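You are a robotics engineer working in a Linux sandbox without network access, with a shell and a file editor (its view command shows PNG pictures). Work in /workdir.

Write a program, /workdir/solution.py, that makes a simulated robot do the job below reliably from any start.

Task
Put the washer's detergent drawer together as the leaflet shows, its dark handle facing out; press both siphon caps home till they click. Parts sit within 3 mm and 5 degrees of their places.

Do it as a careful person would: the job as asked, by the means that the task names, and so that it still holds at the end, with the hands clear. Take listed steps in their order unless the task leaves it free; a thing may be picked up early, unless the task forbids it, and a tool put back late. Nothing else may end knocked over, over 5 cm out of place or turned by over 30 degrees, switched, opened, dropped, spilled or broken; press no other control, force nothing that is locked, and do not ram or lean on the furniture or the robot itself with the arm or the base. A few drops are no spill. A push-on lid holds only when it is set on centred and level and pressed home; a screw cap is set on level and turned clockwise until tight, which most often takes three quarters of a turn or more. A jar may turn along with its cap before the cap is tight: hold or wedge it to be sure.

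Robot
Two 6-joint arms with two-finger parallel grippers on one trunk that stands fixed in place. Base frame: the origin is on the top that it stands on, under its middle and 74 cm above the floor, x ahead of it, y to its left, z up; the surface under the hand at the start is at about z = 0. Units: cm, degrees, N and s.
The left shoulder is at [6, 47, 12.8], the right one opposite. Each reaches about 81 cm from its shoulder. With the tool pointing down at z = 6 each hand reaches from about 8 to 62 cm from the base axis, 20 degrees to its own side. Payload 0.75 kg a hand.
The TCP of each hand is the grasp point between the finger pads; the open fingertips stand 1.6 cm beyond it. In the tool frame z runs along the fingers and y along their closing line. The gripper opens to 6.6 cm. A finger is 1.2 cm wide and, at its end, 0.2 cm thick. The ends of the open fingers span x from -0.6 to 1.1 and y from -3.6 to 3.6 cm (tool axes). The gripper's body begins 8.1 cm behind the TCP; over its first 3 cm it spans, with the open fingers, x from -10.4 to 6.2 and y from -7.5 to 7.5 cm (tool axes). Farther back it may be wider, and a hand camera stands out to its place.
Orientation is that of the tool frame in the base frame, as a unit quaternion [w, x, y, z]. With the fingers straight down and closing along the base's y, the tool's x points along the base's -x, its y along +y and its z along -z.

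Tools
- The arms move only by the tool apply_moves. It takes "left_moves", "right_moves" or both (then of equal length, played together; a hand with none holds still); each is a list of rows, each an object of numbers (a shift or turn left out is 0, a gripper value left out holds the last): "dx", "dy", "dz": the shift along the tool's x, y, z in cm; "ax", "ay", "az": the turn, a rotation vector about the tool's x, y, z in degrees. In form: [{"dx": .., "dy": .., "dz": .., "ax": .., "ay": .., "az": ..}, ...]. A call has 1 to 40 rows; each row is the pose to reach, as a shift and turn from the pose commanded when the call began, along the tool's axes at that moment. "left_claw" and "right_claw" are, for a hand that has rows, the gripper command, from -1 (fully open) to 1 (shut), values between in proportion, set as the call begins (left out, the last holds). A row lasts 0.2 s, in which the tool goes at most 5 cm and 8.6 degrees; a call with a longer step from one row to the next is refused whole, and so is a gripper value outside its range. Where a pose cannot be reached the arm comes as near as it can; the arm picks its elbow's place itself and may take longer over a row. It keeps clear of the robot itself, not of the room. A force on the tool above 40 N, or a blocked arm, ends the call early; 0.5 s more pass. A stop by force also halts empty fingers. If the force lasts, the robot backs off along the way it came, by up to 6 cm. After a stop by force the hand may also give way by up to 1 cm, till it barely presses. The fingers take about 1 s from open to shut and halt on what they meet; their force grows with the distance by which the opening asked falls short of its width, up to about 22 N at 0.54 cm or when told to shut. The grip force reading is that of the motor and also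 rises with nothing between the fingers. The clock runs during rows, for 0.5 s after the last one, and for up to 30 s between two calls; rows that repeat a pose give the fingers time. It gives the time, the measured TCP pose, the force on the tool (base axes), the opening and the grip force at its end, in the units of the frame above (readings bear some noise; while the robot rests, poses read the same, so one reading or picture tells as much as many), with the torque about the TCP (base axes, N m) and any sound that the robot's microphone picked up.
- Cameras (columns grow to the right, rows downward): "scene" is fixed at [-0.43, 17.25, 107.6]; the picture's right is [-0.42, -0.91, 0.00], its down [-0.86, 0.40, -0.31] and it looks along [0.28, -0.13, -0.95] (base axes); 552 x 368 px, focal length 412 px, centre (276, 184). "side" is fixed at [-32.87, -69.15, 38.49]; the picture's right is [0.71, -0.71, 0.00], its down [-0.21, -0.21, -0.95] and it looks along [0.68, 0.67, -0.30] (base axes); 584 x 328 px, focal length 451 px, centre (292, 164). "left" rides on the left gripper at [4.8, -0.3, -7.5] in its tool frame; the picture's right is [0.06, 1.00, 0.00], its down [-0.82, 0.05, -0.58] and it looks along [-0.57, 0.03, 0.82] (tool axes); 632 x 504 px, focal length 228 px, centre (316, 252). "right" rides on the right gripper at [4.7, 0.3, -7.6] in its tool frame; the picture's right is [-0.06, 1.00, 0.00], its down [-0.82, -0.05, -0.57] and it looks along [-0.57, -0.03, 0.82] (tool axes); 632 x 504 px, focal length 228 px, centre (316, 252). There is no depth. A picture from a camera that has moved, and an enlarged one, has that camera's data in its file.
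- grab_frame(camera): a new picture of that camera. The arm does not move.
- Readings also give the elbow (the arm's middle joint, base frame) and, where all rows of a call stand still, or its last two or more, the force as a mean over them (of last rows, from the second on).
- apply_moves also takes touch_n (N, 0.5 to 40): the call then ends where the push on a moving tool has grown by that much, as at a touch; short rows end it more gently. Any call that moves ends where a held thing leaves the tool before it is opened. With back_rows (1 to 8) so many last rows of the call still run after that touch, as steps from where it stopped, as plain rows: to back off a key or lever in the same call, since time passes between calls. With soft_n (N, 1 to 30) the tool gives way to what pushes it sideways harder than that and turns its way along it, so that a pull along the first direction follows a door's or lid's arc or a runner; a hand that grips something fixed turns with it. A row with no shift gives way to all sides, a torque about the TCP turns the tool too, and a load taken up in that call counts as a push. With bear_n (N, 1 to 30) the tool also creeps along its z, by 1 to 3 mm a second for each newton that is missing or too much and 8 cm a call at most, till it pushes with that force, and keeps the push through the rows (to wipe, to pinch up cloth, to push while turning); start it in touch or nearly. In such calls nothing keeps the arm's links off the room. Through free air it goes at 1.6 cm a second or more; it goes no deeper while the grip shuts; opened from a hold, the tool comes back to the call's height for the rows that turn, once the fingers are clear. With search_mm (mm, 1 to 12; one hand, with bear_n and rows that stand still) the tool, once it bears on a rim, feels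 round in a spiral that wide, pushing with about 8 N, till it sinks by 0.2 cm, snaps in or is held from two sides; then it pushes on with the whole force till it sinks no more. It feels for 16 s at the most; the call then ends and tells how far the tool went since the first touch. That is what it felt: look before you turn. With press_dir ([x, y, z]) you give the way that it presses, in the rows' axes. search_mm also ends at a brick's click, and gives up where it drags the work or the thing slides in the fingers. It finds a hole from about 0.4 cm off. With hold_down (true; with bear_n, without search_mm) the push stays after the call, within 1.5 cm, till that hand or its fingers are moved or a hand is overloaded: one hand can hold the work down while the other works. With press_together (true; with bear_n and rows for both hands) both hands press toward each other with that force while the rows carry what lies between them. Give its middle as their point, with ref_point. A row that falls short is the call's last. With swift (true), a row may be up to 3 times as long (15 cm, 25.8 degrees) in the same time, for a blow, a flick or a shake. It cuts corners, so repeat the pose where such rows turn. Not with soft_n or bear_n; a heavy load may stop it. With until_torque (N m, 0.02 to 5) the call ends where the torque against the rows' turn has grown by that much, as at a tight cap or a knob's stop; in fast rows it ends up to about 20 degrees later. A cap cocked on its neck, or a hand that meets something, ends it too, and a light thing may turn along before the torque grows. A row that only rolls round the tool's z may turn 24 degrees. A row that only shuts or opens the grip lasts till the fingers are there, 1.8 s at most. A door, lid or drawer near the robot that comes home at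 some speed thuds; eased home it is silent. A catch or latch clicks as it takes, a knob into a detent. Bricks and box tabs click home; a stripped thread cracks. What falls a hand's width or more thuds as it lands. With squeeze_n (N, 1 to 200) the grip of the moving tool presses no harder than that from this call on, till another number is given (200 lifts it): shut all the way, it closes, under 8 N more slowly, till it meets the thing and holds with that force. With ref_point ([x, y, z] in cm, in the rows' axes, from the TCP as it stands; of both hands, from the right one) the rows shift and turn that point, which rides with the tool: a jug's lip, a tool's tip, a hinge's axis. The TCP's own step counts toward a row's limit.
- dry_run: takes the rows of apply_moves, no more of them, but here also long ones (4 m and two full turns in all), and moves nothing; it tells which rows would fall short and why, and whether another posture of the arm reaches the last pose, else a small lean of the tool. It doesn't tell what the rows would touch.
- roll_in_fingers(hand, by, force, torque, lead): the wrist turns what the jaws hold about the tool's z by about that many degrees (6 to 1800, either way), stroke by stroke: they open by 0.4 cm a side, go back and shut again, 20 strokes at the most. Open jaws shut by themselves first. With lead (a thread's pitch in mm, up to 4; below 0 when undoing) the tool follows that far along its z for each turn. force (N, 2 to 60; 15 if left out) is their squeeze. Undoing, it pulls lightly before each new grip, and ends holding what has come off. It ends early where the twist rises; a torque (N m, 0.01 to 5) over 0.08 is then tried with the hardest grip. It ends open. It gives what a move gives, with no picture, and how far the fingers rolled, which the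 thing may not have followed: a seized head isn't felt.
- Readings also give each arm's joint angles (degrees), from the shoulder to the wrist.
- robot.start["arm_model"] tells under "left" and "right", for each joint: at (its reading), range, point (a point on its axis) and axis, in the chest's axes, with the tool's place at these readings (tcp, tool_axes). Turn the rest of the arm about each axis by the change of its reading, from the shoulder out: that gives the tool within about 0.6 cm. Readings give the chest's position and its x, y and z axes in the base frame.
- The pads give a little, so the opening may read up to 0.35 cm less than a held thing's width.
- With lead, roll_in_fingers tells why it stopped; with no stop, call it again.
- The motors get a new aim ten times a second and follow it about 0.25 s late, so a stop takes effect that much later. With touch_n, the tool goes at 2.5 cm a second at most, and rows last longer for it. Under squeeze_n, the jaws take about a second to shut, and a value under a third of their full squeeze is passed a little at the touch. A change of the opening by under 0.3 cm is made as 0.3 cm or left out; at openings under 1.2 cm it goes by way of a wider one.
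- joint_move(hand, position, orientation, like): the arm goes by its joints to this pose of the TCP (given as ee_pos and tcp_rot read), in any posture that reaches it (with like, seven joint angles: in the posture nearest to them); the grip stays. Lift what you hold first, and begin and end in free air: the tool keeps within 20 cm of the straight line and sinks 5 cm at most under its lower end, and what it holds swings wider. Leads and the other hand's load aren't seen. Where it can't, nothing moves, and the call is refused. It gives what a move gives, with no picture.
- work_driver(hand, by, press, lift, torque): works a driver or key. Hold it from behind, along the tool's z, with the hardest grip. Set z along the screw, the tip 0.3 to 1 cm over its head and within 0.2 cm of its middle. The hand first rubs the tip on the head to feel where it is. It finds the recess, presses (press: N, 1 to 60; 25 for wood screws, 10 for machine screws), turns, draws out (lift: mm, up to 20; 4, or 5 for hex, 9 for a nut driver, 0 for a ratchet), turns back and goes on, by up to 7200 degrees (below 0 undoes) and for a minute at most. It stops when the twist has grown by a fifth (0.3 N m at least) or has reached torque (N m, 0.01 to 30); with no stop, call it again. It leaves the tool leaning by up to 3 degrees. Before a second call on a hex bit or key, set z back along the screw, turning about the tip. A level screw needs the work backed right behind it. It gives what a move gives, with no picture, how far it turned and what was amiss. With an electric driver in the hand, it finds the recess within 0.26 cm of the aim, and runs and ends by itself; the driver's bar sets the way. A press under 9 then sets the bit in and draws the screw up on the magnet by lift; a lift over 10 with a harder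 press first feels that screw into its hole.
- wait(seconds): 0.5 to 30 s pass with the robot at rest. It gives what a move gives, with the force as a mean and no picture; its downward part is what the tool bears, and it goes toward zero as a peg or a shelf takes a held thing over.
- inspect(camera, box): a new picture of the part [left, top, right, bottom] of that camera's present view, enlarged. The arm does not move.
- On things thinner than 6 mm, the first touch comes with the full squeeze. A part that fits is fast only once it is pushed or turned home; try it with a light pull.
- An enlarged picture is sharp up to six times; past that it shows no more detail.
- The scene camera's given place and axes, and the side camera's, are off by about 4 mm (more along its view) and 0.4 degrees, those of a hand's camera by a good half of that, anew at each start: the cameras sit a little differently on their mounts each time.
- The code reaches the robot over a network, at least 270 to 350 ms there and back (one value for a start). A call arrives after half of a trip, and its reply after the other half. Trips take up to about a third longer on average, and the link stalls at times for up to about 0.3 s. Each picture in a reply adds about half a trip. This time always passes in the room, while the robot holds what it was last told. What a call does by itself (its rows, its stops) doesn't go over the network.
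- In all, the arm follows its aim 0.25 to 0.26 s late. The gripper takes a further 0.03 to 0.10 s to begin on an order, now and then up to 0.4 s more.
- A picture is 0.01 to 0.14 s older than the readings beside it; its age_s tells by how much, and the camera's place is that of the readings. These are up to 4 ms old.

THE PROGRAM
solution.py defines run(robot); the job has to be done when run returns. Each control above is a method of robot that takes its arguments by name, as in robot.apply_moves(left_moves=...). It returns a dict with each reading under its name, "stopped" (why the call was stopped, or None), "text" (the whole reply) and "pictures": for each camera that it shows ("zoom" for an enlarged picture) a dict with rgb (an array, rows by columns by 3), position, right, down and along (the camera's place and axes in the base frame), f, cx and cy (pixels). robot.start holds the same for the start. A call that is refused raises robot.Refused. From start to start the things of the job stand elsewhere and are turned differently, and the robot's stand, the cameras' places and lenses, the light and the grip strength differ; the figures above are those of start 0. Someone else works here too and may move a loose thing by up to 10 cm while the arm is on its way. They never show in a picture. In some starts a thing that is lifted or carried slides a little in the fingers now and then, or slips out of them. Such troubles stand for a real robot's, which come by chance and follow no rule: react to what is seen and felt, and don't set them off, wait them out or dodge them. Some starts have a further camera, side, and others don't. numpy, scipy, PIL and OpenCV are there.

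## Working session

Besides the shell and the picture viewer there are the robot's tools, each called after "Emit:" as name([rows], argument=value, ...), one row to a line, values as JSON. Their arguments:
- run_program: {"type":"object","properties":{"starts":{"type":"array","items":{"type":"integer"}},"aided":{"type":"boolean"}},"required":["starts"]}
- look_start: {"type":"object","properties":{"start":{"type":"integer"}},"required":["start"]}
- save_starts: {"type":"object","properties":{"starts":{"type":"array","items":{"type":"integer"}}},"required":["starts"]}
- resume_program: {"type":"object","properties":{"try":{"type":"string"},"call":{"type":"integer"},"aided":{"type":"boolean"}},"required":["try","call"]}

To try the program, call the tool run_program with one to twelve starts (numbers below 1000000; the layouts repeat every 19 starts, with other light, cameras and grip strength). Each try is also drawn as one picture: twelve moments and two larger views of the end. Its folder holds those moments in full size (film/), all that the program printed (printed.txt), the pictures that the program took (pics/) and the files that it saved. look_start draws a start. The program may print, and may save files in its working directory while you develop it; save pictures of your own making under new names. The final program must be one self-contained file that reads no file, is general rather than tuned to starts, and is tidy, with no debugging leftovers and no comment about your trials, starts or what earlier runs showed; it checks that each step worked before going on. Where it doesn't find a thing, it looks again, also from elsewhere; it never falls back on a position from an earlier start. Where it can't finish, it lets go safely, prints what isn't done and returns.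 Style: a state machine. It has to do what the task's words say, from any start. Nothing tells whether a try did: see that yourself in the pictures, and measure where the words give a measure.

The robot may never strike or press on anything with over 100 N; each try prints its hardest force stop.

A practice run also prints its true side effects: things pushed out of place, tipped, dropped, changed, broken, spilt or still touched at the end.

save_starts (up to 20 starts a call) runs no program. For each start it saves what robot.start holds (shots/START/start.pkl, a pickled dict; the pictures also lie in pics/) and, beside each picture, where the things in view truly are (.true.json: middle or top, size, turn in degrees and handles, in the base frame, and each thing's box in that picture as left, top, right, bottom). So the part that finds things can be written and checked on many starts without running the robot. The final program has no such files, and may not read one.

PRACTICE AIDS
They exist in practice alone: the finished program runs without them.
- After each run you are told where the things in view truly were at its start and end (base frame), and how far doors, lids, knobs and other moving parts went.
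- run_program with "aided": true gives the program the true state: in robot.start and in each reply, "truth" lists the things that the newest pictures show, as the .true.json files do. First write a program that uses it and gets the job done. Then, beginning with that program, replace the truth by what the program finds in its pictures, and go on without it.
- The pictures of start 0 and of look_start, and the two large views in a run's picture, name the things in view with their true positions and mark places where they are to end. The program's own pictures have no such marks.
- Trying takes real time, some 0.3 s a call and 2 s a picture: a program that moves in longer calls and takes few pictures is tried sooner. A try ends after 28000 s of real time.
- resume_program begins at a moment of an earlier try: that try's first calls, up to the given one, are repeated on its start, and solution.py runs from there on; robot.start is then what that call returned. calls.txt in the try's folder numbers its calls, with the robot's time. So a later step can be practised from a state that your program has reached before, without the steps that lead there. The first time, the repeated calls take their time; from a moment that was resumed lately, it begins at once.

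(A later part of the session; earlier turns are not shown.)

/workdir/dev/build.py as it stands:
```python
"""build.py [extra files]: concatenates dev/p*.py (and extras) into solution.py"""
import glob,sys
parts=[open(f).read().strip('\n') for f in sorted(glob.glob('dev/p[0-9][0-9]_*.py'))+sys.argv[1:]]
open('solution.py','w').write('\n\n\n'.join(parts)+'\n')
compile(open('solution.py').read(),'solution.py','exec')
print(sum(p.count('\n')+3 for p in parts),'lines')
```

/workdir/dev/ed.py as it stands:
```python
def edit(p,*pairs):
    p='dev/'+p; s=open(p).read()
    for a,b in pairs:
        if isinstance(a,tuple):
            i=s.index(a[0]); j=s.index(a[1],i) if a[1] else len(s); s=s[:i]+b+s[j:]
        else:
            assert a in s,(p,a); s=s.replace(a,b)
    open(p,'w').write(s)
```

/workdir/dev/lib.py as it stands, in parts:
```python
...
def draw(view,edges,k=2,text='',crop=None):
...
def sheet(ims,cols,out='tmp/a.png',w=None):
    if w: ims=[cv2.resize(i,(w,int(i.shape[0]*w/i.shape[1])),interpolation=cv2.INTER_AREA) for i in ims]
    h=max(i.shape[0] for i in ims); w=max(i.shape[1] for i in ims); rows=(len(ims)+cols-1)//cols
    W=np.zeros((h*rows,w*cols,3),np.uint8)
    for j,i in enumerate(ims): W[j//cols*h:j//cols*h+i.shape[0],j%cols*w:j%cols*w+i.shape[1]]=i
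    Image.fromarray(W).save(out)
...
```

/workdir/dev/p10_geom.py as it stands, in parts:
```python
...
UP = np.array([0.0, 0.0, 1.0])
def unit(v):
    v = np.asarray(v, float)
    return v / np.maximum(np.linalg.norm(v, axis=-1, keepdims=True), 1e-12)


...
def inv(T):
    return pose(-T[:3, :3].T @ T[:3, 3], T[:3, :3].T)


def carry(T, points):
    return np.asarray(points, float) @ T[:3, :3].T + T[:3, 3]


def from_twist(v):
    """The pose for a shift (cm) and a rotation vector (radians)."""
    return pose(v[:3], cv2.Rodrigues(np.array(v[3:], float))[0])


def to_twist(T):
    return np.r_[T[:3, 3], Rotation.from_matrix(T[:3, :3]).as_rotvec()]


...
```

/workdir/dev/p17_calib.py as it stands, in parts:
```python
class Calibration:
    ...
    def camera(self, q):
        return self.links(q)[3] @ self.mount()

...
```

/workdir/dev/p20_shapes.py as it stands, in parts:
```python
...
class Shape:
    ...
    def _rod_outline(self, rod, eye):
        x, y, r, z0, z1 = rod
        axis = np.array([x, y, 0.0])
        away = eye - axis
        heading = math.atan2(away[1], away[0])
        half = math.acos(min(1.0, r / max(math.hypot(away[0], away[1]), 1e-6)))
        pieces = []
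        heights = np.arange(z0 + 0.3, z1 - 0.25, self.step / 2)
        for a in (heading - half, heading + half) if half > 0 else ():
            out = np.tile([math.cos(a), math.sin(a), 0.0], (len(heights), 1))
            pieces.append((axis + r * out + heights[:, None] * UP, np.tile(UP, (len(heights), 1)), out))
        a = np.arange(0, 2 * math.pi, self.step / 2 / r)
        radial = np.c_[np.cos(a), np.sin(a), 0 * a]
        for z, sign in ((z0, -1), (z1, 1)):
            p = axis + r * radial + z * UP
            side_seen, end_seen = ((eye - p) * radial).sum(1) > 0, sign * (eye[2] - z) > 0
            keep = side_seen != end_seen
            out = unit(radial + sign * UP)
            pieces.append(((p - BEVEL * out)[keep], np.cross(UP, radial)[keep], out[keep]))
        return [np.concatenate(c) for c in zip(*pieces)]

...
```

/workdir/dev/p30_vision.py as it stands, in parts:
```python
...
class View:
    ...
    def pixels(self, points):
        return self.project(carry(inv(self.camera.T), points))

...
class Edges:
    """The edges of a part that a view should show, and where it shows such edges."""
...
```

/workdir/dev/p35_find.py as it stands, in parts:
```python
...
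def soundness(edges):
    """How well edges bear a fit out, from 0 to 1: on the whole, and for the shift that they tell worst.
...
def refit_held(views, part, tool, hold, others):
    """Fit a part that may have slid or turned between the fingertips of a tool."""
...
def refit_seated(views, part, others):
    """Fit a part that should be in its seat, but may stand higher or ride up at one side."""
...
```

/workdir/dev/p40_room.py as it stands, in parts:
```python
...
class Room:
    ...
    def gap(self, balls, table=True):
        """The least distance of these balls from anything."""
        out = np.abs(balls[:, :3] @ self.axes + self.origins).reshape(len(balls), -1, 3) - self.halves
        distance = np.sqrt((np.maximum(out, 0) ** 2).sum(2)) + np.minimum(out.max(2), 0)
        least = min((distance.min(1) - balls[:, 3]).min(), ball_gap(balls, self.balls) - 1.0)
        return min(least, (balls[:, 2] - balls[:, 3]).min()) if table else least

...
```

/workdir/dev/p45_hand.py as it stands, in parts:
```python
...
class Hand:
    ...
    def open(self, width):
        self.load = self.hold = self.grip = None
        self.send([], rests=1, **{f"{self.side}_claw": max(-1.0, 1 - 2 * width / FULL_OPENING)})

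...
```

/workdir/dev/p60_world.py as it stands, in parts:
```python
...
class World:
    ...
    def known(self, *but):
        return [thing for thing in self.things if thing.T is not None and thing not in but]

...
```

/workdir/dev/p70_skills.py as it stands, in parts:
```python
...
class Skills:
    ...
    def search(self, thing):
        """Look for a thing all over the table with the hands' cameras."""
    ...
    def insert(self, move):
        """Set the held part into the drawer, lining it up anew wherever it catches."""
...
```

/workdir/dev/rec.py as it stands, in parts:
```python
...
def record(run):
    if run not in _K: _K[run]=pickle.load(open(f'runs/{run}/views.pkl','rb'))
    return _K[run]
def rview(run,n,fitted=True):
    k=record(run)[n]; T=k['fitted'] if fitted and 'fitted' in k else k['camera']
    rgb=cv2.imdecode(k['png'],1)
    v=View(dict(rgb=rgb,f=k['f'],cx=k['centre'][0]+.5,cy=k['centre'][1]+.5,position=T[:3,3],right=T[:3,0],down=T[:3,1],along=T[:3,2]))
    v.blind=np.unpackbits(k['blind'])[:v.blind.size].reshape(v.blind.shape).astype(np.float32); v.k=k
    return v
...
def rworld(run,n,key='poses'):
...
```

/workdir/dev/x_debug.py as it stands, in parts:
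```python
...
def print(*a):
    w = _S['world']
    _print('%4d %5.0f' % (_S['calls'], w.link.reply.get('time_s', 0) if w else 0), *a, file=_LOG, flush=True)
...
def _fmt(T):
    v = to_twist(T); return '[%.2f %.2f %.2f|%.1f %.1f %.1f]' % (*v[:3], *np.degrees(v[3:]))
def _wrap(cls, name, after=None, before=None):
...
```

```bash
cd /workdir; cat > dev/t34.py <<'E'
# replay observe / release on recorded pairs of views
from rec import *
def fmt(T): v=to_twist(T); return '[%.2f %.2f %.2f|%.1f %.1f %.1f]'%(*v[:3],*np.degrees(v[3:]))
def rel(w,p):
    T=inv(w.drawer.T@p.seat)@p.T; return fmt(min((T@t for t in p.twins),key=lambda X:gap(X,np.eye(4))[1]))
for run in sys.argv[1].split(','):
    K=record(run); last=None
    for n,k in K.items():
        k2=K.get(n+1)
        if not k2 or {k['name'],k2['name']}!={'left','right'} or k2['call']!=k['call']+1 or 'poses' not in k: continue
        i=int(k['name']=='right'); name=k['loads'][i]
        if not name and not last: continue
        w=rworld(run,n); vs=[rview(run,n),rview(run,n+1)]; p=next(p for p in w.parts if p.name==(name or last)); last=name
        if p.T is None: continue
        old=rel(w,p)
        if name:
            tool=vs[0].camera.T@inv(k['camera'])@k['tools'][i]; g=inv(k['before'][name])@k['tools'][i]
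            hold=min(p.grips,key=lambda h:gap(h.T,g)[0]+gap(h.T,g)[1]/10)
            g=hold.T@from_twist(to_twist(inv(hold.T)@g)*(1,0,1,0,1,0)); p.T=tool@inv(g); q=refit_held(vs,p,tool,hold,w.known())
        else:
            p.T=min((w.drawer.T@p.seat@t for t in p.twins),key=lambda T:gap(T,k['before'][p.name])[1]); q=refit_seated(vs,p,w.known())
        new=rel(w,p); d=np.array([float(x) for x in old[1:-1].replace('|',' ').split()])-[float(x) for x in new[1:-1].replace('|',' ').split()]
        if q<0.6 or not name or np.abs(d[:3]).max()>0.12: print(run[9:],n,p.name[:9],'held' if name else 'FREE','q%.2f'%q,new.replace('0.','.'),'was',old.replace('0.','.'),flush=True)
E
(python dev/t34.py 021_start13,021_start4,021_start5 > tmp/o3 2>&1 & python dev/t34.py 021_start3,021_start7,021_start0 > tmp/o4 2>&1; wait); cat tmp/o3 tmp/o4 | cut -c1-130
```

```text
13 44 blue cap FREE q0.81 [-.02 .01 .10|.0 .0 -.0] was [-.03 .02 .10|.2 .1 -.0]
13 69 green cap FREE q0.78 [.01 .00 .12|-.2 .2 -.0] was [.03 .02 .12|-.0 .1 .0]
13 88 right div held q0.76 [.01 -.10 -.02|-1.5 .1 .1] was [.01 -.36 .03|-3.6 -.3 -1.2]
13 90 right div FREE q0.76 [.01 -.03 -.01|-.0 .1 -.0] was [.02 -.05 -.01|-.2 .1 -.0]
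13 101 left divi held q0.90 [-.09 -.07 3.40|-2.0 .2 -.0] was [-.09 .06 3.38|-.1 .2 -.0]
13 103 left divi held q0.81 [.01 -.07 -.04|-2.3 .0 .1] was [.08 -.60 .02|-8.0 -.5 -1.4]
13 105 left divi FREE q0.80 [-.01 .05 -.02|-.5 .0 -.0] was [.00 -.01 -.03|-1.2 -.0 -.0]
13 116 gate held q0.60 [-.21 .01 3.26|.3 -.0 -.3] was [-.14 .04 3.36|.4 .3 .3]
13 118 gate held q0.52 [-.09 .03 .00|.4 -1.4 -.8] was [.57 .09 -.30|.8 -8.0 -.1]
13 120 gate FREE q0.63 [-.00 .04 .09|-.4 .2 .2] was [.36 .26 .07|1.9 -3.1 2.3]
13 132 gate held q0.60 [.07 .06 7.11|.3 -2.2 .1] was [.09 .07 7.11|.3 -2.4 .2]
13 138 gate held q0.42 [-.03 .04 -.11|.4 -1.0 -.7] was [.05 .03 .09|.3 -.2 .0]
13 148 gate held q0.44 [-.06 .04 -.14|.4 -1.0 -.8] was [.04 .05 .08|.4 -.1 .2]
13 158 gate held q0.49 [-.07 .05 .06|.4 1.3 -.4] was [-.03 .08 .02|.6 -.2 .4]
13 162 gate held q0.58 [.47 -.09 6.23|.7 1.3 -.4] was [.49 -.09 6.23|.6 .9 -.2]
13 168 gate held q0.40 [.05 .04 .00|.9 -1.0 -.3] was [.89 .04 .78|1.3 -18.2 -.7]
4 49 blue cap FREE q0.91 [-.01 .01 .10|-.1 .2 .0] was [-.02 .01 .10|-.2 .2 -.1]
4 77 green cap held q0.50 [.09 .02 2.52|-.4 .6 .1] was [.11 .03 2.51|-.1 .1 .4]
4 79 green cap held q0.39 [.08 .03 .92|-.6 .2 .1] was [.09 .07 .93|-.1 -.3 .4]
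4 87 green cap held q0.50 [.01 .05 2.55|.1 -.0 -.1] was [.01 .04 2.55|.1 -.1 .1]
4 89 green cap held q0.40 [.02 -.05 .92|-.8 -.2 -.4] was [-.01 -.03 .94|-.5 -.1 -.1]
4 97 green cap held q0.50 [.09 .04 2.60|-.0 .0 -.3] was [.10 .05 2.59|.1 -.1 .1]
4 99 green cap held q0.41 [.14 .01 .94|-.5 -.1 .0] was [.31 .55 .10|-11.8 5.3 -.2]
4 101 green cap FREE q0.60 [.04 .00 .07|-.2 -.2 .0] was [.05 -.00 .07|-.3 -.3 .1]
4 111 right div held q0.78 [.03 -.06 4.31|.1 .2 -.1] was [-.06 -.40 4.36|-4.8 .8 .1]
4 113 right div held q0.79 [-.31 .16 2.94|5.0 4.8 -.4] was [-.53 -.37 3.73|-.8 9.3 .5]
4 115 right div held q0.60 [.19 .69 4.24|6.1 2.5 .8] was [-.02 .07 4.40|.1 .3 .2]
4 121 right div held q0.76 [.63 .08 6.00|5.9 -5.5 -.9] was [1.02 -.66 5.96|-1.1 3.0 .4]
4 123 right div held q0.77 [-.13 .57 4.95|7.4 -8.8 -1.2] was [.87 -.54 5.28|-2.1 1.3 .3]
4 125 right div held q0.64 [2.44 .90 5.00|1.3 -17.4 .6] was [2.31 .24 4.94|4.6 -16.7 -.1]
4 127 right div held q0.64 [.65 .51 4.13|5.9 -4.8 -.6] was [-.06 -.60 5.26|-4.9 17.4 2.8]
4 129 right div held q0.62 [.87 .49 2.81|1.3 -3.8 -2.6] was [.85 -.35 2.71|2.7 -3.9 -2.7]
4 131 right div held q0.62 [.77 .26 2.85|7.8 -2.3 -2.6] was [-.14 -.16 3.04|5.7 -1.7 -2.2]
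4 135 right div held q0.39 [-.80 -.13 6.38|2.1 1.0 -.1] was [-.01 -.67 6.60|-.1 .5 -.3]
4 141 right div held q0.63 [-1.35 -.01 5.69|2.2 16.8 -.3] was [-1.69 -.37 4.78|-.7 1.4 1.5]
5 44 blue cap FREE q0.89 [-.02 -.03 .08|-.0 .4 -.0] was [-.03 -.03 .08|-.1 .6 -.0]
5 58 green cap held q0.51 [.01 .22 6.03|-.2 -.8 1.0] was [-.22 -.07 6.27|-4.3 2.5 1.6]
5 66 green cap FREE q0.72 [.03 .08 .02|-.2 .3 .0] was [.04 .10 .02|.1 .2 -.1]
5 84 right div held q0.83 [-.01 -.11 -.02|-1.8 .0 -.1] was [.01 -.28 .01|-2.9 -.4 -1.4]
5 86 right div FREE q0.89 [.02 .00 -.02|-.1 .1 .0] was [.05 -.38 .01|-3.8 -.2 -1.3]
5 99 left divi held q0.80 [-.04 -.09 -.02|-1.3 -.0 -.1] was [-.02 -.27 .02|-2.5 -.5 -1.4]
5 101 left divi FREE q0.84 [-.02 -.00 -.02|-.2 .0 -.1] was [-.02 -.02 -.02|-.4 .1 -.1]
5 112 gate held q0.58 [-.20 -.02 3.39|.3 -.4 -.6] was [-.11 .01 3.51|.3 -.1 .3]
5 114 gate held q0.42 [-.03 .09 .05|.6 -1.4 -1.0] was [-.60 .10 -.33|1.7 1.7 -4.5]
5 116 gate FREE q0.74 [-.04 .01 -.02|-.2 -.3 .2] was [-.01 .15 -.03|1.1 -.5 1.2]
5 137 softener  FREE q0.69 [-.13 .05 .01|-.1 -.5 .1] was [-.14 .05 .01|-.0 -.3 .1]
5 156 bleach in held q0.58 [-.24 -.01 .01|-.1 .5 -.2] was [-.27 .02 .02|.4 .8 -.2]
5 158 bleach in FREE q0.63 [-.20 -.02 -.03|-.1 -.5 -.0] was [-.23 -.02 -.02|-.1 -.1 -.0]
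5 172 fascia held q0.83 [-.04 -.20 .02|-1.0 -.0 .7] was [-.05 -.08 .02|.2 .0 .7]
5 174 fascia FREE q0.85 [-.05 -.07 -.00|.7 .1 .5] was [-.05 -.07 -.00|.7 .1 .5]
3 36 blue cap held q0.48 [-.49 .12 5.36|-.3 1.6 -.3] was [-.48 .13 5.37|-.2 1.5 -.7]
3 38 blue cap held q0.47 [-.07 .01 3.31|-1.1 .3 .5] was [-.08 .01 3.31|-1.2 .4 .1]
3 40 blue cap held q0.46 [-.03 -.01 2.40|-.5 -.6 .6] was [-.04 -.02 2.39|-.6 -.5 .1]
3 42 blue cap held q0.43 [.04 -.06 1.02|-.3 -.7 .7] was [.11 -.02 1.08|.5 -1.6 .1]
3 44 blue cap FREE q0.83 [-.02 -.03 .10|-.1 .2 .0] was [-.03 -.03 .10|-.1 .3 -.1]
3 66 green cap FREE q0.85 [-.01 -.03 .10|-.8 .3 -.0] was [-.04 -.07 .12|-1.4 .9 -.2]
3 78 right div held q0.85 [-.00 .03 3.47|.9 .2 -.4] was [-.00 -.11 3.45|-.8 .1 -.3]
3 82 right div FREE q0.86 [-.04 -.01 -.03|.7 .1 .0] was [-.10 .07 -.04|1.7 .4 .0]
3 97 left divi FREE q0.80 [.08 -.03 -.03|.3 .3 .0] was [.10 -.03 -.03|.3 .2 .0]
3 110 gate held q0.58 [-.12 -.15 -.13|-.1 .3 -.1] was [-.19 -.16 .02|-.1 .8 -.2]
3 116 gate held q0.57 [.28 -.08 4.23|-.1 -.3 .4] was [.32 -.08 4.25|-.1 -.9 .5]
3 120 gate held q0.25 [-.08 .46 .06|.2 .5 -.2] was [-.02 .49 -.13|.4 .3 -.2]
3 124 gate held q0.56 [-.19 .50 6.11|-.5 -1.1 -.3] was [-.19 .49 6.12|-.7 -1.2 -.3]
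3 130 gate held q0.49 [-.01 -.11 -.31|-.2 2.0 -.5] was [-.36 -.07 .13|.0 .9 -.1]
3 140 gate held q0.41 [-.18 -.12 .04|-.3 .7 -.2] was [-.16 -.08 -.03|.2 .4 -.3]
3 150 gate held q0.48 [-.10 -.05 .05|-.3 2.6 -.5] was [-.12 -.02 -.17|-.0 .2 -.3]
3 160 gate held q0.42 [-.28 -.02 .06|.0 1.5 -.6] was [-.17 -.03 -.09|-.1 .4 -.4]
3 170 gate held q0.48 [-.08 -.08 -.04|-.1 .1 .1] was [-.15 -.07 -.07|.0 .6 -.0]
3 180 gate held q0.39 [-.06 -.03 .09|-.1 2.6 -.3] was [.05 .06 .30|1.0 -2.7 .3]
3 182 gate held q0.64 [-.20 -.08 1.00|-1.2 3.0 -.4] was [.17 .00 1.16|-1.0 -2.0 2.0]
3 184 gate held q0.50 [-.35 -.03 .05|-.4 3.2 -.4] was [-.04 .05 .21|.6 -1.1 -.2]
3 186 gate held q0.44 [-.31 -.04 .95|-1.1 1.8 -.2] was [-.05 .04 1.04|-.1 .3 -.1]
7 39 blue cap FREE q0.87 [-.01 .01 .09|.1 .2 .0] was [-.01 .01 .09|.1 .2 .0]
7 56 green cap FREE q0.84 [-.01 -.04 .13|-.6 -.2 .0] was [-.02 -.05 .13|-.7 -.1 -.2]
7 64 right div held q0.91 [-.36 .14 6.68|.5 1.1 -.9] was [-.35 .28 6.67|3.1 1.1 -.6]
7 70 right div held q0.86 [.13 -.11 1.20|-2.6 -.9 .1] was [.16 -.60 1.25|-8.4 -1.3 -1.7]
7 74 right div held q0.79 [.11 .00 .95|-.1 -.6 .1] was [.16 -.49 .99|-5.4 -1.1 -1.5]
7 76 right div held q0.81 [.10 .24 -.03|4.5 .0 .3] was [.14 -.18 -.00|.4 -.5 -1.5]
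7 83 right div held q0.92 [.03 .20 6.97|.1 .0 .4] was [.03 .06 6.96|-1.9 -.0 .4]
7 89 right div held q0.79 [.13 .10 -.02|1.9 -.0 .0] was [.08 -.33 -.05|-2.5 .5 -1.3]
7 91 right div FREE q0.87 [.11 .02 -.01|.5 .0 .1] was [.13 .06 -.01|1.1 .0 .1]
7 104 left divi held q0.83 [.11 -.11 -.01|-.9 -.0 -.0] was [.12 -.32 .04|-2.3 -.6 -1.5]
7 106 left divi FREE q0.74 [.07 -.00 -.02|.1 .1 .1] was [.10 -.00 -.03|.2 .2 .1]
7 113 gate held q0.58 [-.13 -.11 6.74|-.4 .9 -.5] was [-.12 -.12 6.74|-.6 .8 -.5]
7 119 gate held q0.44 [.01 .38 .14|.3 -.5 -.3] was [-.03 .38 .31|.0 -.3 -.1]
7 127 gate held q0.56 [-.09 -.05 3.34|.2 -.3 -.4] was [.01 .00 3.45|.6 -.4 .2]
7 129 gate held q0.43 [-.10 .07 .36|-.6 2.4 -1.0] was [-.54 -.07 -.27|-1.0 1.5 -6.9]
7 131 gate FREE q0.65 [-.00 -.00 .03|.0 .0 .0] was [.01 .04 .03|.5 -.0 .3]
7 157 softener  FREE q0.70 [-.14 -.04 -.00|.1 -.3 .0] was [-.15 -.04 .00|.0 -.1 -.0]
7 178 bleach in FREE q0.74 [-.11 .00 .01|.2 .1 .3] was [-.12 .00 .01|.2 .2 .4]
7 191 fascia held q0.73 [-.07 .07 6.87|1.4 -.6 .9] was [-.03 .23 6.77|2.6 -1.2 .5]
7 193 fascia held q0.69 [.06 -.24 4.35|-1.2 .5 .5] was [.08 -.09 4.02|.1 -2.0 .2]
7 203 fascia FREE q0.95 [.07 -.01 -.01|-.2 -.0 -.1] was [.07 -.02 -.01|-.2 -.1 -.1]
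0 44 blue cap FREE q0.83 [.02 -.02 .11|.1 -.2 .0] was [.03 -.01 .11|.2 -.3 .1]
0 66 green cap FREE q0.79 [.00 .04 .13|.1 -.1 .0] was [.01 .06 .13|.2 -.2 .4]
0 74 right div held q0.94 [-.09 .13 6.43|.8 .1 -1.0] was [-.10 .40 6.36|4.8 -.1 -1.2]
0 76 right div held q0.84 [.06 -.30 3.97|-3.5 .5 .5] was [.06 -.03 3.92|.6 .2 .3]
0 78 right div held q0.86 [.09 -.41 3.98|-4.5 -.3 -.0] was [.07 -.13 3.89|-.2 -.2 -.2]
0 86 right div held q0.84 [-.05 -.03 4.51|.4 -.1 .0] was [-.08 .19 4.48|3.7 -.0 -.1]
0 88 right div held q0.84 [-.03 -.00 2.98|-3.1 1.2 .2] was [-.05 .30 2.93|1.3 .9 .1]
0 90 right div held q0.69 [.18 -.29 -.04|-4.7 -.2 .4] was [.11 .41 -.06|2.9 .5 1.3]
0 92 right div FREE q0.71 [.08 -.01 -.08|-.6 .1 .0] was [.09 .04 -.12|-1.7 .3 1.2]
0 99 left divi held q0.78 [.61 -.08 6.57|.1 -.6 -.2] was [.62 .09 6.57|2.5 -.6 -.2]
0 103 left divi held q0.77 [-.00 -.12 3.49|-.9 .2 -.1] was [.06 .04 3.44|-1.4 .5 1.5]
0 107 left divi FREE q0.85 [.04 .01 -.08|.2 .0 -.1] was [.09 -.45 -.00|-2.5 -.1 -.4]
0 120 left divi held q0.90 [.09 .09 3.42|.1 -.2 .3] was [.08 -.07 3.35|.3 .5 -1.3]
0 122 left divi held q0.81 [-.00 .05 -.01|-.1 -.1 .2] was [-.14 -.18 -.10|-.6 .9 -1.9]
0 124 left divi FREE q0.89 [-.05 .04 -.01|.3 .1 -.1] was [-.06 .09 -.00|.8 .1 -.1]
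0 133 gate held q0.56 [-.26 -.07 4.26|.2 -.0 -.0] was [-.22 -.05 4.28|.3 -.2 .3]
0 139 gate FREE q0.71 [.00 .01 .00|-.1 .0 -.2] was [.07 -.00 .00|-.2 -1.6 .1]
0 160 softener  FREE q0.71 [-.15 -.00 -.02|-.1 -.3 .1] was [-.15 -.00 -.02|-.0 -.3 .2]
0 181 bleach in FREE q0.65 [-.17 .04 -.03|.2 .1 -.2] was [-.19 .04 -.03|.1 .2 -.3]
0 197 fascia FREE q0.90 [-.02 -.08 .01|.3 -.0 .0] was [-.03 -.10 .01|.1 -.0 .0]
```

```bash
cd /workdir; python - <<'E'
import sys; sys.path.insert(0,'dev')
from rec import *
ims=[]
for run,n,name in (('021_start3',36,'blue cap'),('021_start4',77,'green cap'),('021_start5',58,'green cap'),('021_start0',133,'gate'),('021_start7',113,'gate'),('021_start13',116,'gate')):
    w=rworld(run,n); p=next(p for p in w.parts if p.name==name)
    for m in (n,n+1):
        v=rview(run,m); e=Edges(v,p,w.known()).search(4); u=v.pixels(carry(p.T,p.shape.corners)); c=(u.min(0)+u.max(0))/2; r=np.ptp(u,axis=0).max()/2+15
        box=np.clip([c[0]-r,c[1]-r,c[0]+r,c[1]+r],0,1e4); v.rgb=255*(v.rgb.clip(0,255)/255)**0.7
        im=draw(v,[e],400/(2*r),crop=box); cv2.putText(im,'%s %d %.2f n%d'%(run[4:],m,soundness([e]),e.open.sum()),(5,20),0,.6,(255,255,0),2); ims.append(im)
sheet(ims,4)
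E
```

```text
(no output)
```

View /workdir/tmp/a.png

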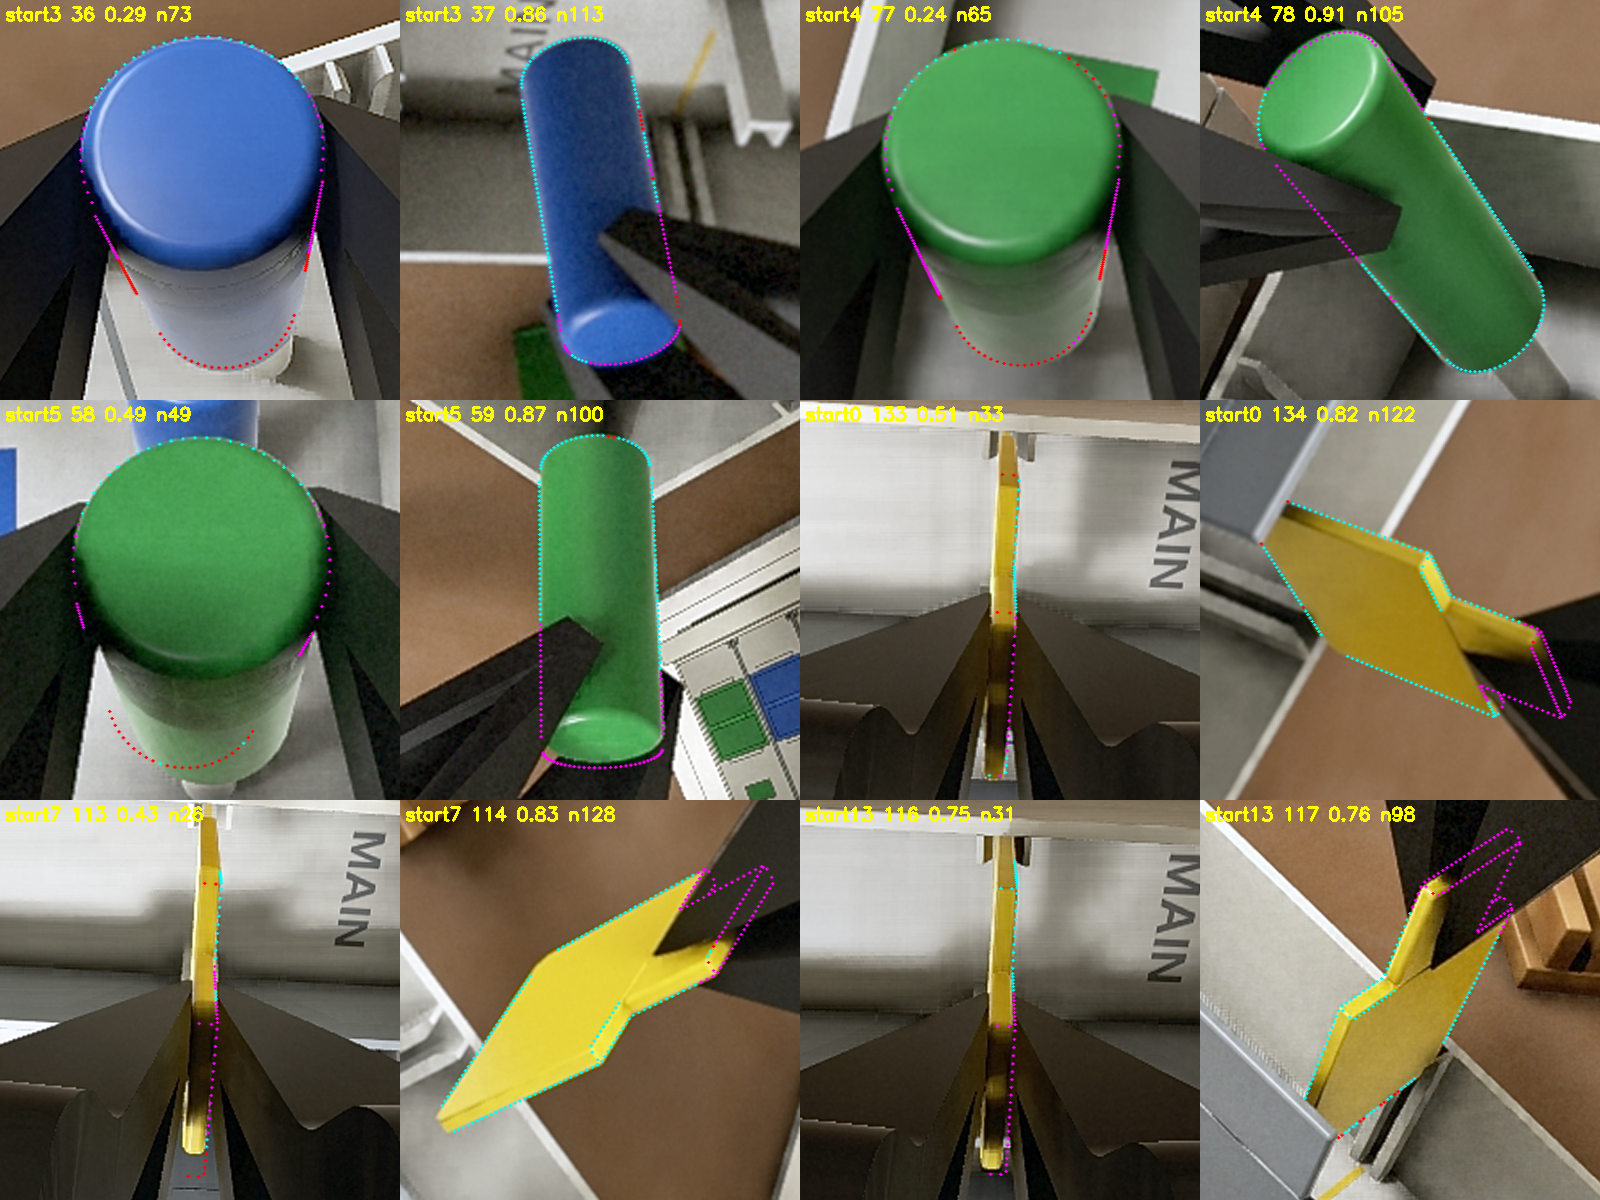

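```bash
cd /workdir; python - <<'E'
import sys; sys.path.insert(0,'dev')
from ed import edit
edit('p20_shapes.py',
('''        pieces = []
''','''        # Seen at a glancing angle, the side shines and shows no paint.
        glancing, pieces = abs(unit(away - (z0 + z1) / 2 * UP)[2]) > 0.93, []
'''),
("if half > 0 else ():","if not glancing else ():"),
("            keep = side_seen != end_seen\n","            keep = (side_seen != end_seen) & (end_seen or not glancing)\n"))
E
(python dev/t34.py 021_start4,021_start5 > tmp/o3 2>&1 & python dev/t34.py 021_start3 > tmp/o4 2>&1; wait); cat tmp/o3 tmp/o4 | grep cap | cut -c1-130; (python dev/t17.py "range(0,10)" > tmp/o1 2>&1 & python dev/t17.py "range(10,19)" > tmp/o2 2>&1; wait); cat tmp/o1 tmp/o2 | grep -v '\[\]  1' | cut -c1-200; python dev/build.py dev/x_debug.py
```

```text
4 49 blue cap FREE q0.91 [-.01 .01 .10|-.1 .2 .0] was [-.02 .01 .10|-.2 .2 -.1]
4 79 green cap held q0.51 [.08 .04 .92|-.6 .2 .1] was [.09 .07 .93|-.1 -.3 .4]
4 89 green cap held q0.53 [.02 -.04 .92|-.8 -.2 -.4] was [-.01 -.03 .94|-.5 -.1 -.1]
4 99 green cap held q0.55 [.13 .01 .94|-.5 -.1 .0] was [.31 .55 .10|-11.8 5.3 -.2]
4 101 green cap FREE q0.60 [.04 .00 .07|-.2 -.2 .0] was [.05 -.00 .07|-.3 -.3 .1]
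5 44 blue cap FREE q0.89 [-.02 -.03 .08|-.0 .4 -.0] was [-.03 -.03 .08|-.1 .6 -.0]
5 58 green cap held q0.78 [.09 .25 5.98|-.3 -2.4 1.0] was [-.22 -.07 6.27|-4.3 2.5 1.6]
5 66 green cap FREE q0.72 [.03 .08 .02|-.2 .3 .0] was [.04 .10 .02|.1 .2 -.1]
3 44 blue cap FREE q0.83 [-.02 -.03 .10|-.1 .2 .0] was [-.03 -.03 .10|-.1 .3 -.1]
3 66 green cap FREE q0.85 [-.01 -.03 .10|-.8 .3 -.0] was [-.04 -.07 .12|-1.4 .9 -.2]
6 dr.98 fa.89 so.94 bl.93 ga.87 bl.87 gr.81 ri.87 le.87 []  blue cap 0.7 -89 12 3s
2218 lines
```

Emit:
run_program(starts=[1,2,3,4,8,10,13,18])

```text
start 1: the program ran to its end; ended at 1036 s after 481 calls; force stops 0; side effects: none; picture: runs/022_start1/film.png
truly, at the start (base frame, cm): detergent drawer body middle [23.5, -0.2, 2.2], turned -81.0 degrees; divider wall middle [24.3, 27.0, 3.7], turned -110.0 degrees; divider wall middle [21.2, 18.5, 3.7], turned -110.0 degrees; liquid gate middle [22.7, 22.8, 3.7], turned -110.0 degrees; softener insert middle [20.2, -37.7, 2.9], turned -6.0 degrees; bleach insert middle [-1.2, -17.5, 2.9], turned 96.0 degrees; drawer fascia middle [13.5, -24.5, 3.0], turned -90.0 degrees; blue siphon cap middle [6.6, -10.5, 1.1], turned -29.0 degrees; green siphon cap middle [28.0, -21.5, 1.1], turned -174.0 degrees; slotted holder middle [22.7, 22.8, 1.1], turned -110.0 degrees; leaflet middle [48.6, 7.3, 13.3], turned -88.0 degrees
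truly, at the end (base frame, cm): detergent drawer body middle [23.6, -0.2, 2.2], turned -81.0 degrees; divider wall middle [24.2, 2.6, 3.3], turned -81.0 degrees; divider wall middle [25.0, -2.7, 3.3], turned 99.0 degrees; liquid gate middle [24.7, 5.7, 3.3], turned 9.0 degrees; softener insert middle [20.7, -0.7, 3.3], turned -81.0 degrees; bleach insert middle [21.6, -6.2, 3.3], turned -80.0 degrees; drawer fascia middle [13.6, -1.8, 3.8], turned -81.0 degrees; blue siphon cap middle [30.7, 0.9, 3.2], turned -51.0 degrees; green siphon cap middle [31.6, -4.5, 3.2], turned -56.0 degrees; slotted holder middle [22.7, 22.9, 1.1], turned -111.0 degrees
calls 481 real 1205 seated 8

start 2: the program ran to its end; ended at 1250 s after 567 calls; force stops 0; side effects: none; picture: runs/022_start2/film.png
truly, at the start (base frame, cm): detergent drawer body middle [18.8, 2.9, 2.2], turned -94.0 degrees; divider wall middle [10.6, 26.3, 3.7], turned -63.0 degrees; divider wall middle [14.7, 18.3, 3.7], turned -63.0 degrees; liquid gate middle [12.6, 22.3, 3.7], turned -63.0 degrees; softener insert middle [4.6, -18.9, 2.9], turned -61.0 degrees; bleach insert middle [23.5, -17.1, 2.9], turned 38.0 degrees; drawer fascia middle [36.6, -27.9, 3.0], turned -174.0 degrees; blue siphon cap middle [13.8, -27.0, 1.1], turned -91.0 degrees; green siphon cap middle [30.5, -15.2, 1.1], turned 92.0 degrees; leaflet middle [44.1, 3.0, 13.3], turned -90.0 degrees; slotted holder middle [12.6, 22.3, 1.1], turned -63.0 degrees
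truly, at the end (base frame, cm): detergent drawer body middle [19.5, 5.7, 2.2], turned -64.0 degrees; divider wall middle [19.3, 8.6, 3.3], turned -64.0 degrees; divider wall middle [21.7, 3.7, 3.3], turned -64.0 degrees; liquid gate middle [18.9, 11.7, 3.3], turned 26.0 degrees; softener insert middle [16.9, 4.3, 3.3], turned -64.0 degrees; bleach insert middle [19.3, -0.6, 3.3], turned -63.0 degrees; drawer fascia middle [10.5, 1.1, 3.8], turned -63.0 degrees; blue siphon cap middle [26.0, 8.9, 3.2], turned -20.0 degrees; green siphon cap middle [28.5, 3.9, 3.2], turned -42.0 degrees; slotted holder middle [12.2, 23.2, 1.1], turned -66.0 degrees
calls 567 real 1421 seated 8

start 3: the program ran to its end; ended at 1087 s after 498 calls; force stops 0; side effects: none; picture: runs/022_start3/film.png
truly, at the start (base frame, cm): detergent drawer body middle [32.4, 1.2, 2.2], turned 87.0 degrees; divider wall middle [33.2, 24.5, 3.7], turned -87.0 degrees; divider wall middle [33.6, 15.5, 3.7], turned -87.0 degrees; liquid gate middle [33.4, 20.0, 3.7], turned -87.0 degrees; softener insert middle [39.4, -13.7, 2.9], turned -175.0 degrees; bleach insert middle [30.6, -18.6, 2.9], turned -66.0 degrees; drawer fascia middle [11.5, -27.6, 3.0], turned -9.0 degrees; blue siphon cap middle [26.8, -32.1, 1.1], turned 149.0 degrees; green siphon cap middle [42.6, -26.1, 1.1], turned 12.0 degrees; slotted holder middle [33.4, 20.0, 1.1], turned -87.0 degrees; leaflet middle [56.8, -1.6, 13.3], turned -91.0 degrees
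truly, at the end (base frame, cm): detergent drawer body middle [32.3, 1.0, 2.2], turned 87.0 degrees; divider wall middle [31.1, -1.7, 3.3], turned -93.0 degrees; divider wall middle [31.5, 3.7, 3.3], turned 87.0 degrees; liquid gate middle [30.0, -4.7, 3.3], turned 176.0 degrees; softener insert middle [35.3, 0.9, 3.3], turned 87.0 degrees; bleach insert middle [35.6, 6.3, 3.3], turned -93.0 degrees; drawer fascia middle [42.4, 0.4, 3.8], turned 87.0 degrees; blue siphon cap middle [25.1, 1.4, 3.2], turned -11.0 degrees; green siphon cap middle [25.4, 6.9, 3.2], turned -25.0 degrees; slotted holder middle [33.3, 20.1, 1.1], turned -87.0 degrees
calls 498 real 1245 seated 8

start 4: the program ran to its end; ended at 1007 s after 458 calls; force stops 0; side effects: none; picture: runs/022_start4/film.png
truly, at the start (base frame, cm): detergent drawer body middle [22.7, -3.0, 2.2], turned -172.0 degrees; divider wall middle [31.5, 24.8, 3.7], turned -70.0 degrees; divider wall middle [34.5, 16.3, 3.7], turned -70.0 degrees; liquid gate middle [33.0, 20.5, 3.7], turned -70.0 degrees; softener insert middle [41.9, -19.8, 2.9], turned -36.0 degrees; bleach insert middle [38.4, -38.9, 2.9], turned 119.0 degrees; drawer fascia middle [25.3, -19.8, 3.0], turned 11.0 degrees; blue siphon cap middle [46.8, -38.0, 1.1], turned -129.0 degrees; green siphon cap middle [36.6, -29.7, 1.1], turned 104.0 degrees; slotted holder middle [33.0, 20.5, 1.1], turned -70.0 degrees; leaflet middle [59.2, 3.9, 13.3], turned -89.0 degrees
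truly, at the end (base frame, cm): detergent drawer body middle [22.7, -2.7, 2.2], turned -173.0 degrees; divider wall middle [25.6, -3.5, 3.3], turned 7.0 degrees; divider wall middle [20.2, -4.2, 3.3], turned -173.0 degrees; liquid gate middle [28.7, -4.0, 3.3], turned 97.0 degrees; softener insert middle [22.5, 0.2, 3.3], turned 7.0 degrees; bleach insert middle [16.9, -0.5, 3.3], turned -172.0 degrees; drawer fascia middle [21.5, 7.3, 3.8], turned -173.0 degrees; blue siphon cap middle [23.7, -9.9, 3.2], turned -69.0 degrees; green siphon cap middle [18.2, -10.6, 3.2], turned -43.0 degrees; slotted holder middle [32.7, 20.9, 1.1], turned -70.0 degrees
calls 458 real 1200 seated 8

start 8: the program ran to its end; ended at 578 s after 268 calls; force stops 0; side effects: none; picture: runs/022_start8/film.png
truly, at the start (base frame, cm): detergent drawer body middle [21.0, 7.5, 2.2], turned -116.0 degrees; divider wall middle [33.3, 35.2, 3.7], turned -62.0 degrees; divider wall middle [37.5, 27.3, 3.7], turned -62.0 degrees; liquid gate middle [35.4, 31.3, 3.7], turned -62.0 degrees; softener insert middle [6.4, -10.5, 2.9], turned 40.0 degrees; bleach insert middle [32.8, -21.8, 2.9], turned -55.0 degrees; drawer fascia middle [37.8, -9.4, 3.0], turned -3.0 degrees; blue siphon cap middle [40.1, 0.2, 1.1], turned -11.0 degrees; green siphon cap middle [42.4, -17.1, 1.1], turned -170.0 degrees; slotted holder middle [35.4, 31.3, 1.1], turned -62.0 degrees; leaflet middle [59.1, 8.0, 13.3], turned -90.0 degrees
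truly, at the end (base frame, cm): detergent drawer body middle [21.1, 7.6, 2.2], turned -115.0 degrees; divider wall middle [33.2, 35.3, 3.7], turned -62.0 degrees; divider wall middle [20.8, 4.7, 3.3], turned 65.0 degrees; liquid gate middle [35.3, 31.3, 3.7], turned -62.0 degrees; softener insert middle [6.4, -10.5, 2.9], turned 40.0 degrees; bleach insert middle [32.8, -21.8, 2.9], turned -55.0 degrees; drawer fascia middle [37.8, -9.4, 3.0], turned -3.0 degrees; blue siphon cap middle [27.6, 4.5, 3.2], turned -28.0 degrees; green siphon cap middle [25.2, -0.5, 3.2], turned -46.0 degrees; slotted holder middle [35.3, 31.3, 1.1], turned -62.0 degrees
calls 268 real 623 seated 3

start 10: the program ran to its end; ended at 1142 s after 499 calls; force stops 0; side effects: none; picture: runs/022_start10/film.png
truly, at the start (base frame, cm): detergent drawer body middle [22.6, -0.9, 2.2], turned -98.0 degrees; divider wall middle [27.4, 21.6, 3.7], turned -92.0 degrees; divider wall middle [27.0, 12.6, 3.7], turned -92.0 degrees; liquid gate middle [27.2, 17.1, 3.7], turned -92.0 degrees; softener insert middle [54.8, -21.3, 2.9], turned -82.0 degrees; bleach insert middle [46.8, -32.7, 2.9], turned 155.0 degrees; drawer fascia middle [17.1, -29.5, 3.0], turned 166.0 degrees; blue siphon cap middle [41.4, 6.1, 1.1], turned 97.0 degrees; green siphon cap middle [31.5, -19.0, 1.1], turned 68.0 degrees; leaflet middle [55.5, 8.7, 13.3], turned -90.0 degrees; slotted holder middle [27.2, 17.1, 1.1], turned -92.0 degrees
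truly, at the end (base frame, cm): detergent drawer body middle [23.8, -0.5, 2.2], turned -106.0 degrees; divider wall middle [25.5, 1.9, 3.3], turned 74.0 degrees; divider wall middle [24.1, -3.4, 3.3], turned 74.0 degrees; liquid gate middle [27.3, 4.4, 3.3], turned 164.0 degrees; softener insert middle [20.9, 0.4, 3.3], turned -105.0 degrees; bleach insert middle [19.3, -5.1, 3.3], turned 74.0 degrees; drawer fascia middle [14.1, 2.4, 3.8], turned -106.0 degrees; blue siphon cap middle [30.7, -2.5, 3.2], turned 19.0 degrees; green siphon cap middle [29.2, -7.8, 3.2], turned -21.0 degrees; slotted holder middle [27.1, 17.4, 1.1], turned -90.0 degrees
calls 499 real 1267 seated 8

start 13: the program ran to its end; ended at 1101 s after 503 calls; force stops 0; side effects: none; picture: runs/022_start13/film.png
truly, at the start (base frame, cm): detergent drawer body middle [32.9, -5.6, 2.2], turned -83.0 degrees; divider wall middle [34.7, 25.6, 3.7], turned -125.0 degrees; divider wall middle [29.6, 18.2, 3.7], turned -125.0 degrees; liquid gate middle [32.1, 21.9, 3.7], turned -125.0 degrees; softener insert middle [54.8, -31.8, 2.9], turned -58.0 degrees; bleach insert middle [44.7, -24.6, 2.9], turned 167.0 degrees; drawer fascia middle [23.7, -27.0, 3.0], turned 139.0 degrees; blue siphon cap middle [46.4, 11.3, 1.1], turned -29.0 degrees; green siphon cap middle [44.9, -31.8, 1.1], turned 21.0 degrees; slotted holder middle [32.1, 21.9, 1.1], turned -125.0 degrees; leaflet middle [62.8, 0.1, 13.3], turned -86.0 degrees
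truly, at the end (base frame, cm): detergent drawer body middle [34.7, -2.2, 2.2], turned -93.0 degrees; divider wall middle [35.7, -4.9, 3.3], turned 87.0 degrees; divider wall middle [36.0, 0.5, 3.3], turned -93.0 degrees; liquid gate middle [37.1, 3.3, 3.3], turned 176.0 degrees; softener insert middle [31.8, -1.9, 3.3], turned -94.0 degrees; bleach insert middle [31.5, -7.3, 3.3], turned 87.0 degrees; drawer fascia middle [24.7, -1.6, 3.8], turned -93.0 degrees; blue siphon cap middle [42.0, -2.7, 3.2], turned 62.0 degrees; green siphon cap middle [41.6, -8.2, 3.2], turned -58.0 degrees; slotted holder middle [32.1, 21.9, 1.1], turned -125.0 degrees
calls 503 real 1304 seated 8

start 18: the program ran to its end; ended at 633 s after 284 calls; force stops 0; side effects: none; picture: runs/022_start18/film.png
truly, at the start (base frame, cm): detergent drawer body middle [24.3, -2.8, 2.2], turned 90.0 degrees; divider wall middle [14.4, 24.4, 3.7], turned -113.0 degrees; divider wall middle [10.9, 16.2, 3.7], turned -113.0 degrees; liquid gate middle [12.6, 20.3, 3.7], turned -113.0 degrees; softener insert middle [27.0, -18.5, 2.9], turned -86.0 degrees; bleach insert middle [29.5, -37.5, 2.9], turned 80.0 degrees; drawer fascia middle [16.5, -27.5, 3.0], turned -92.0 degrees; blue siphon cap middle [10.6, -21.8, 1.1], turned -132.0 degrees; green siphon cap middle [49.1, -28.9, 1.1], turned 97.0 degrees; leaflet middle [49.1, -2.0, 13.3], turned -90.0 degrees; slotted holder middle [12.6, 20.3, 1.1], turned -113.0 degrees
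truly, at the end (base frame, cm): detergent drawer body middle [24.4, -2.7, 2.2], turned 90.0 degrees; divider wall middle [14.4, 24.4, 3.7], turned -113.0 degrees; divider wall middle [10.9, 16.2, 3.7], turned -113.0 degrees; liquid gate middle [12.6, 20.3, 3.7], turned -113.0 degrees; softener insert middle [27.0, -18.5, 2.9], turned -86.0 degrees; bleach insert middle [29.5, -37.5, 2.9], turned 80.0 degrees; drawer fascia middle [37.3, -33.6, 3.0], turned 128.0 degrees; blue siphon cap middle [17.1, -2.7, 3.2], turned -10.0 degrees; green siphon cap middle [20.7, -36.7, 1.1], turned -161.0 degrees; slotted holder middle [12.6, 20.3, 1.1], turned -113.0 degrees
calls 284 real 657 seated 1
```

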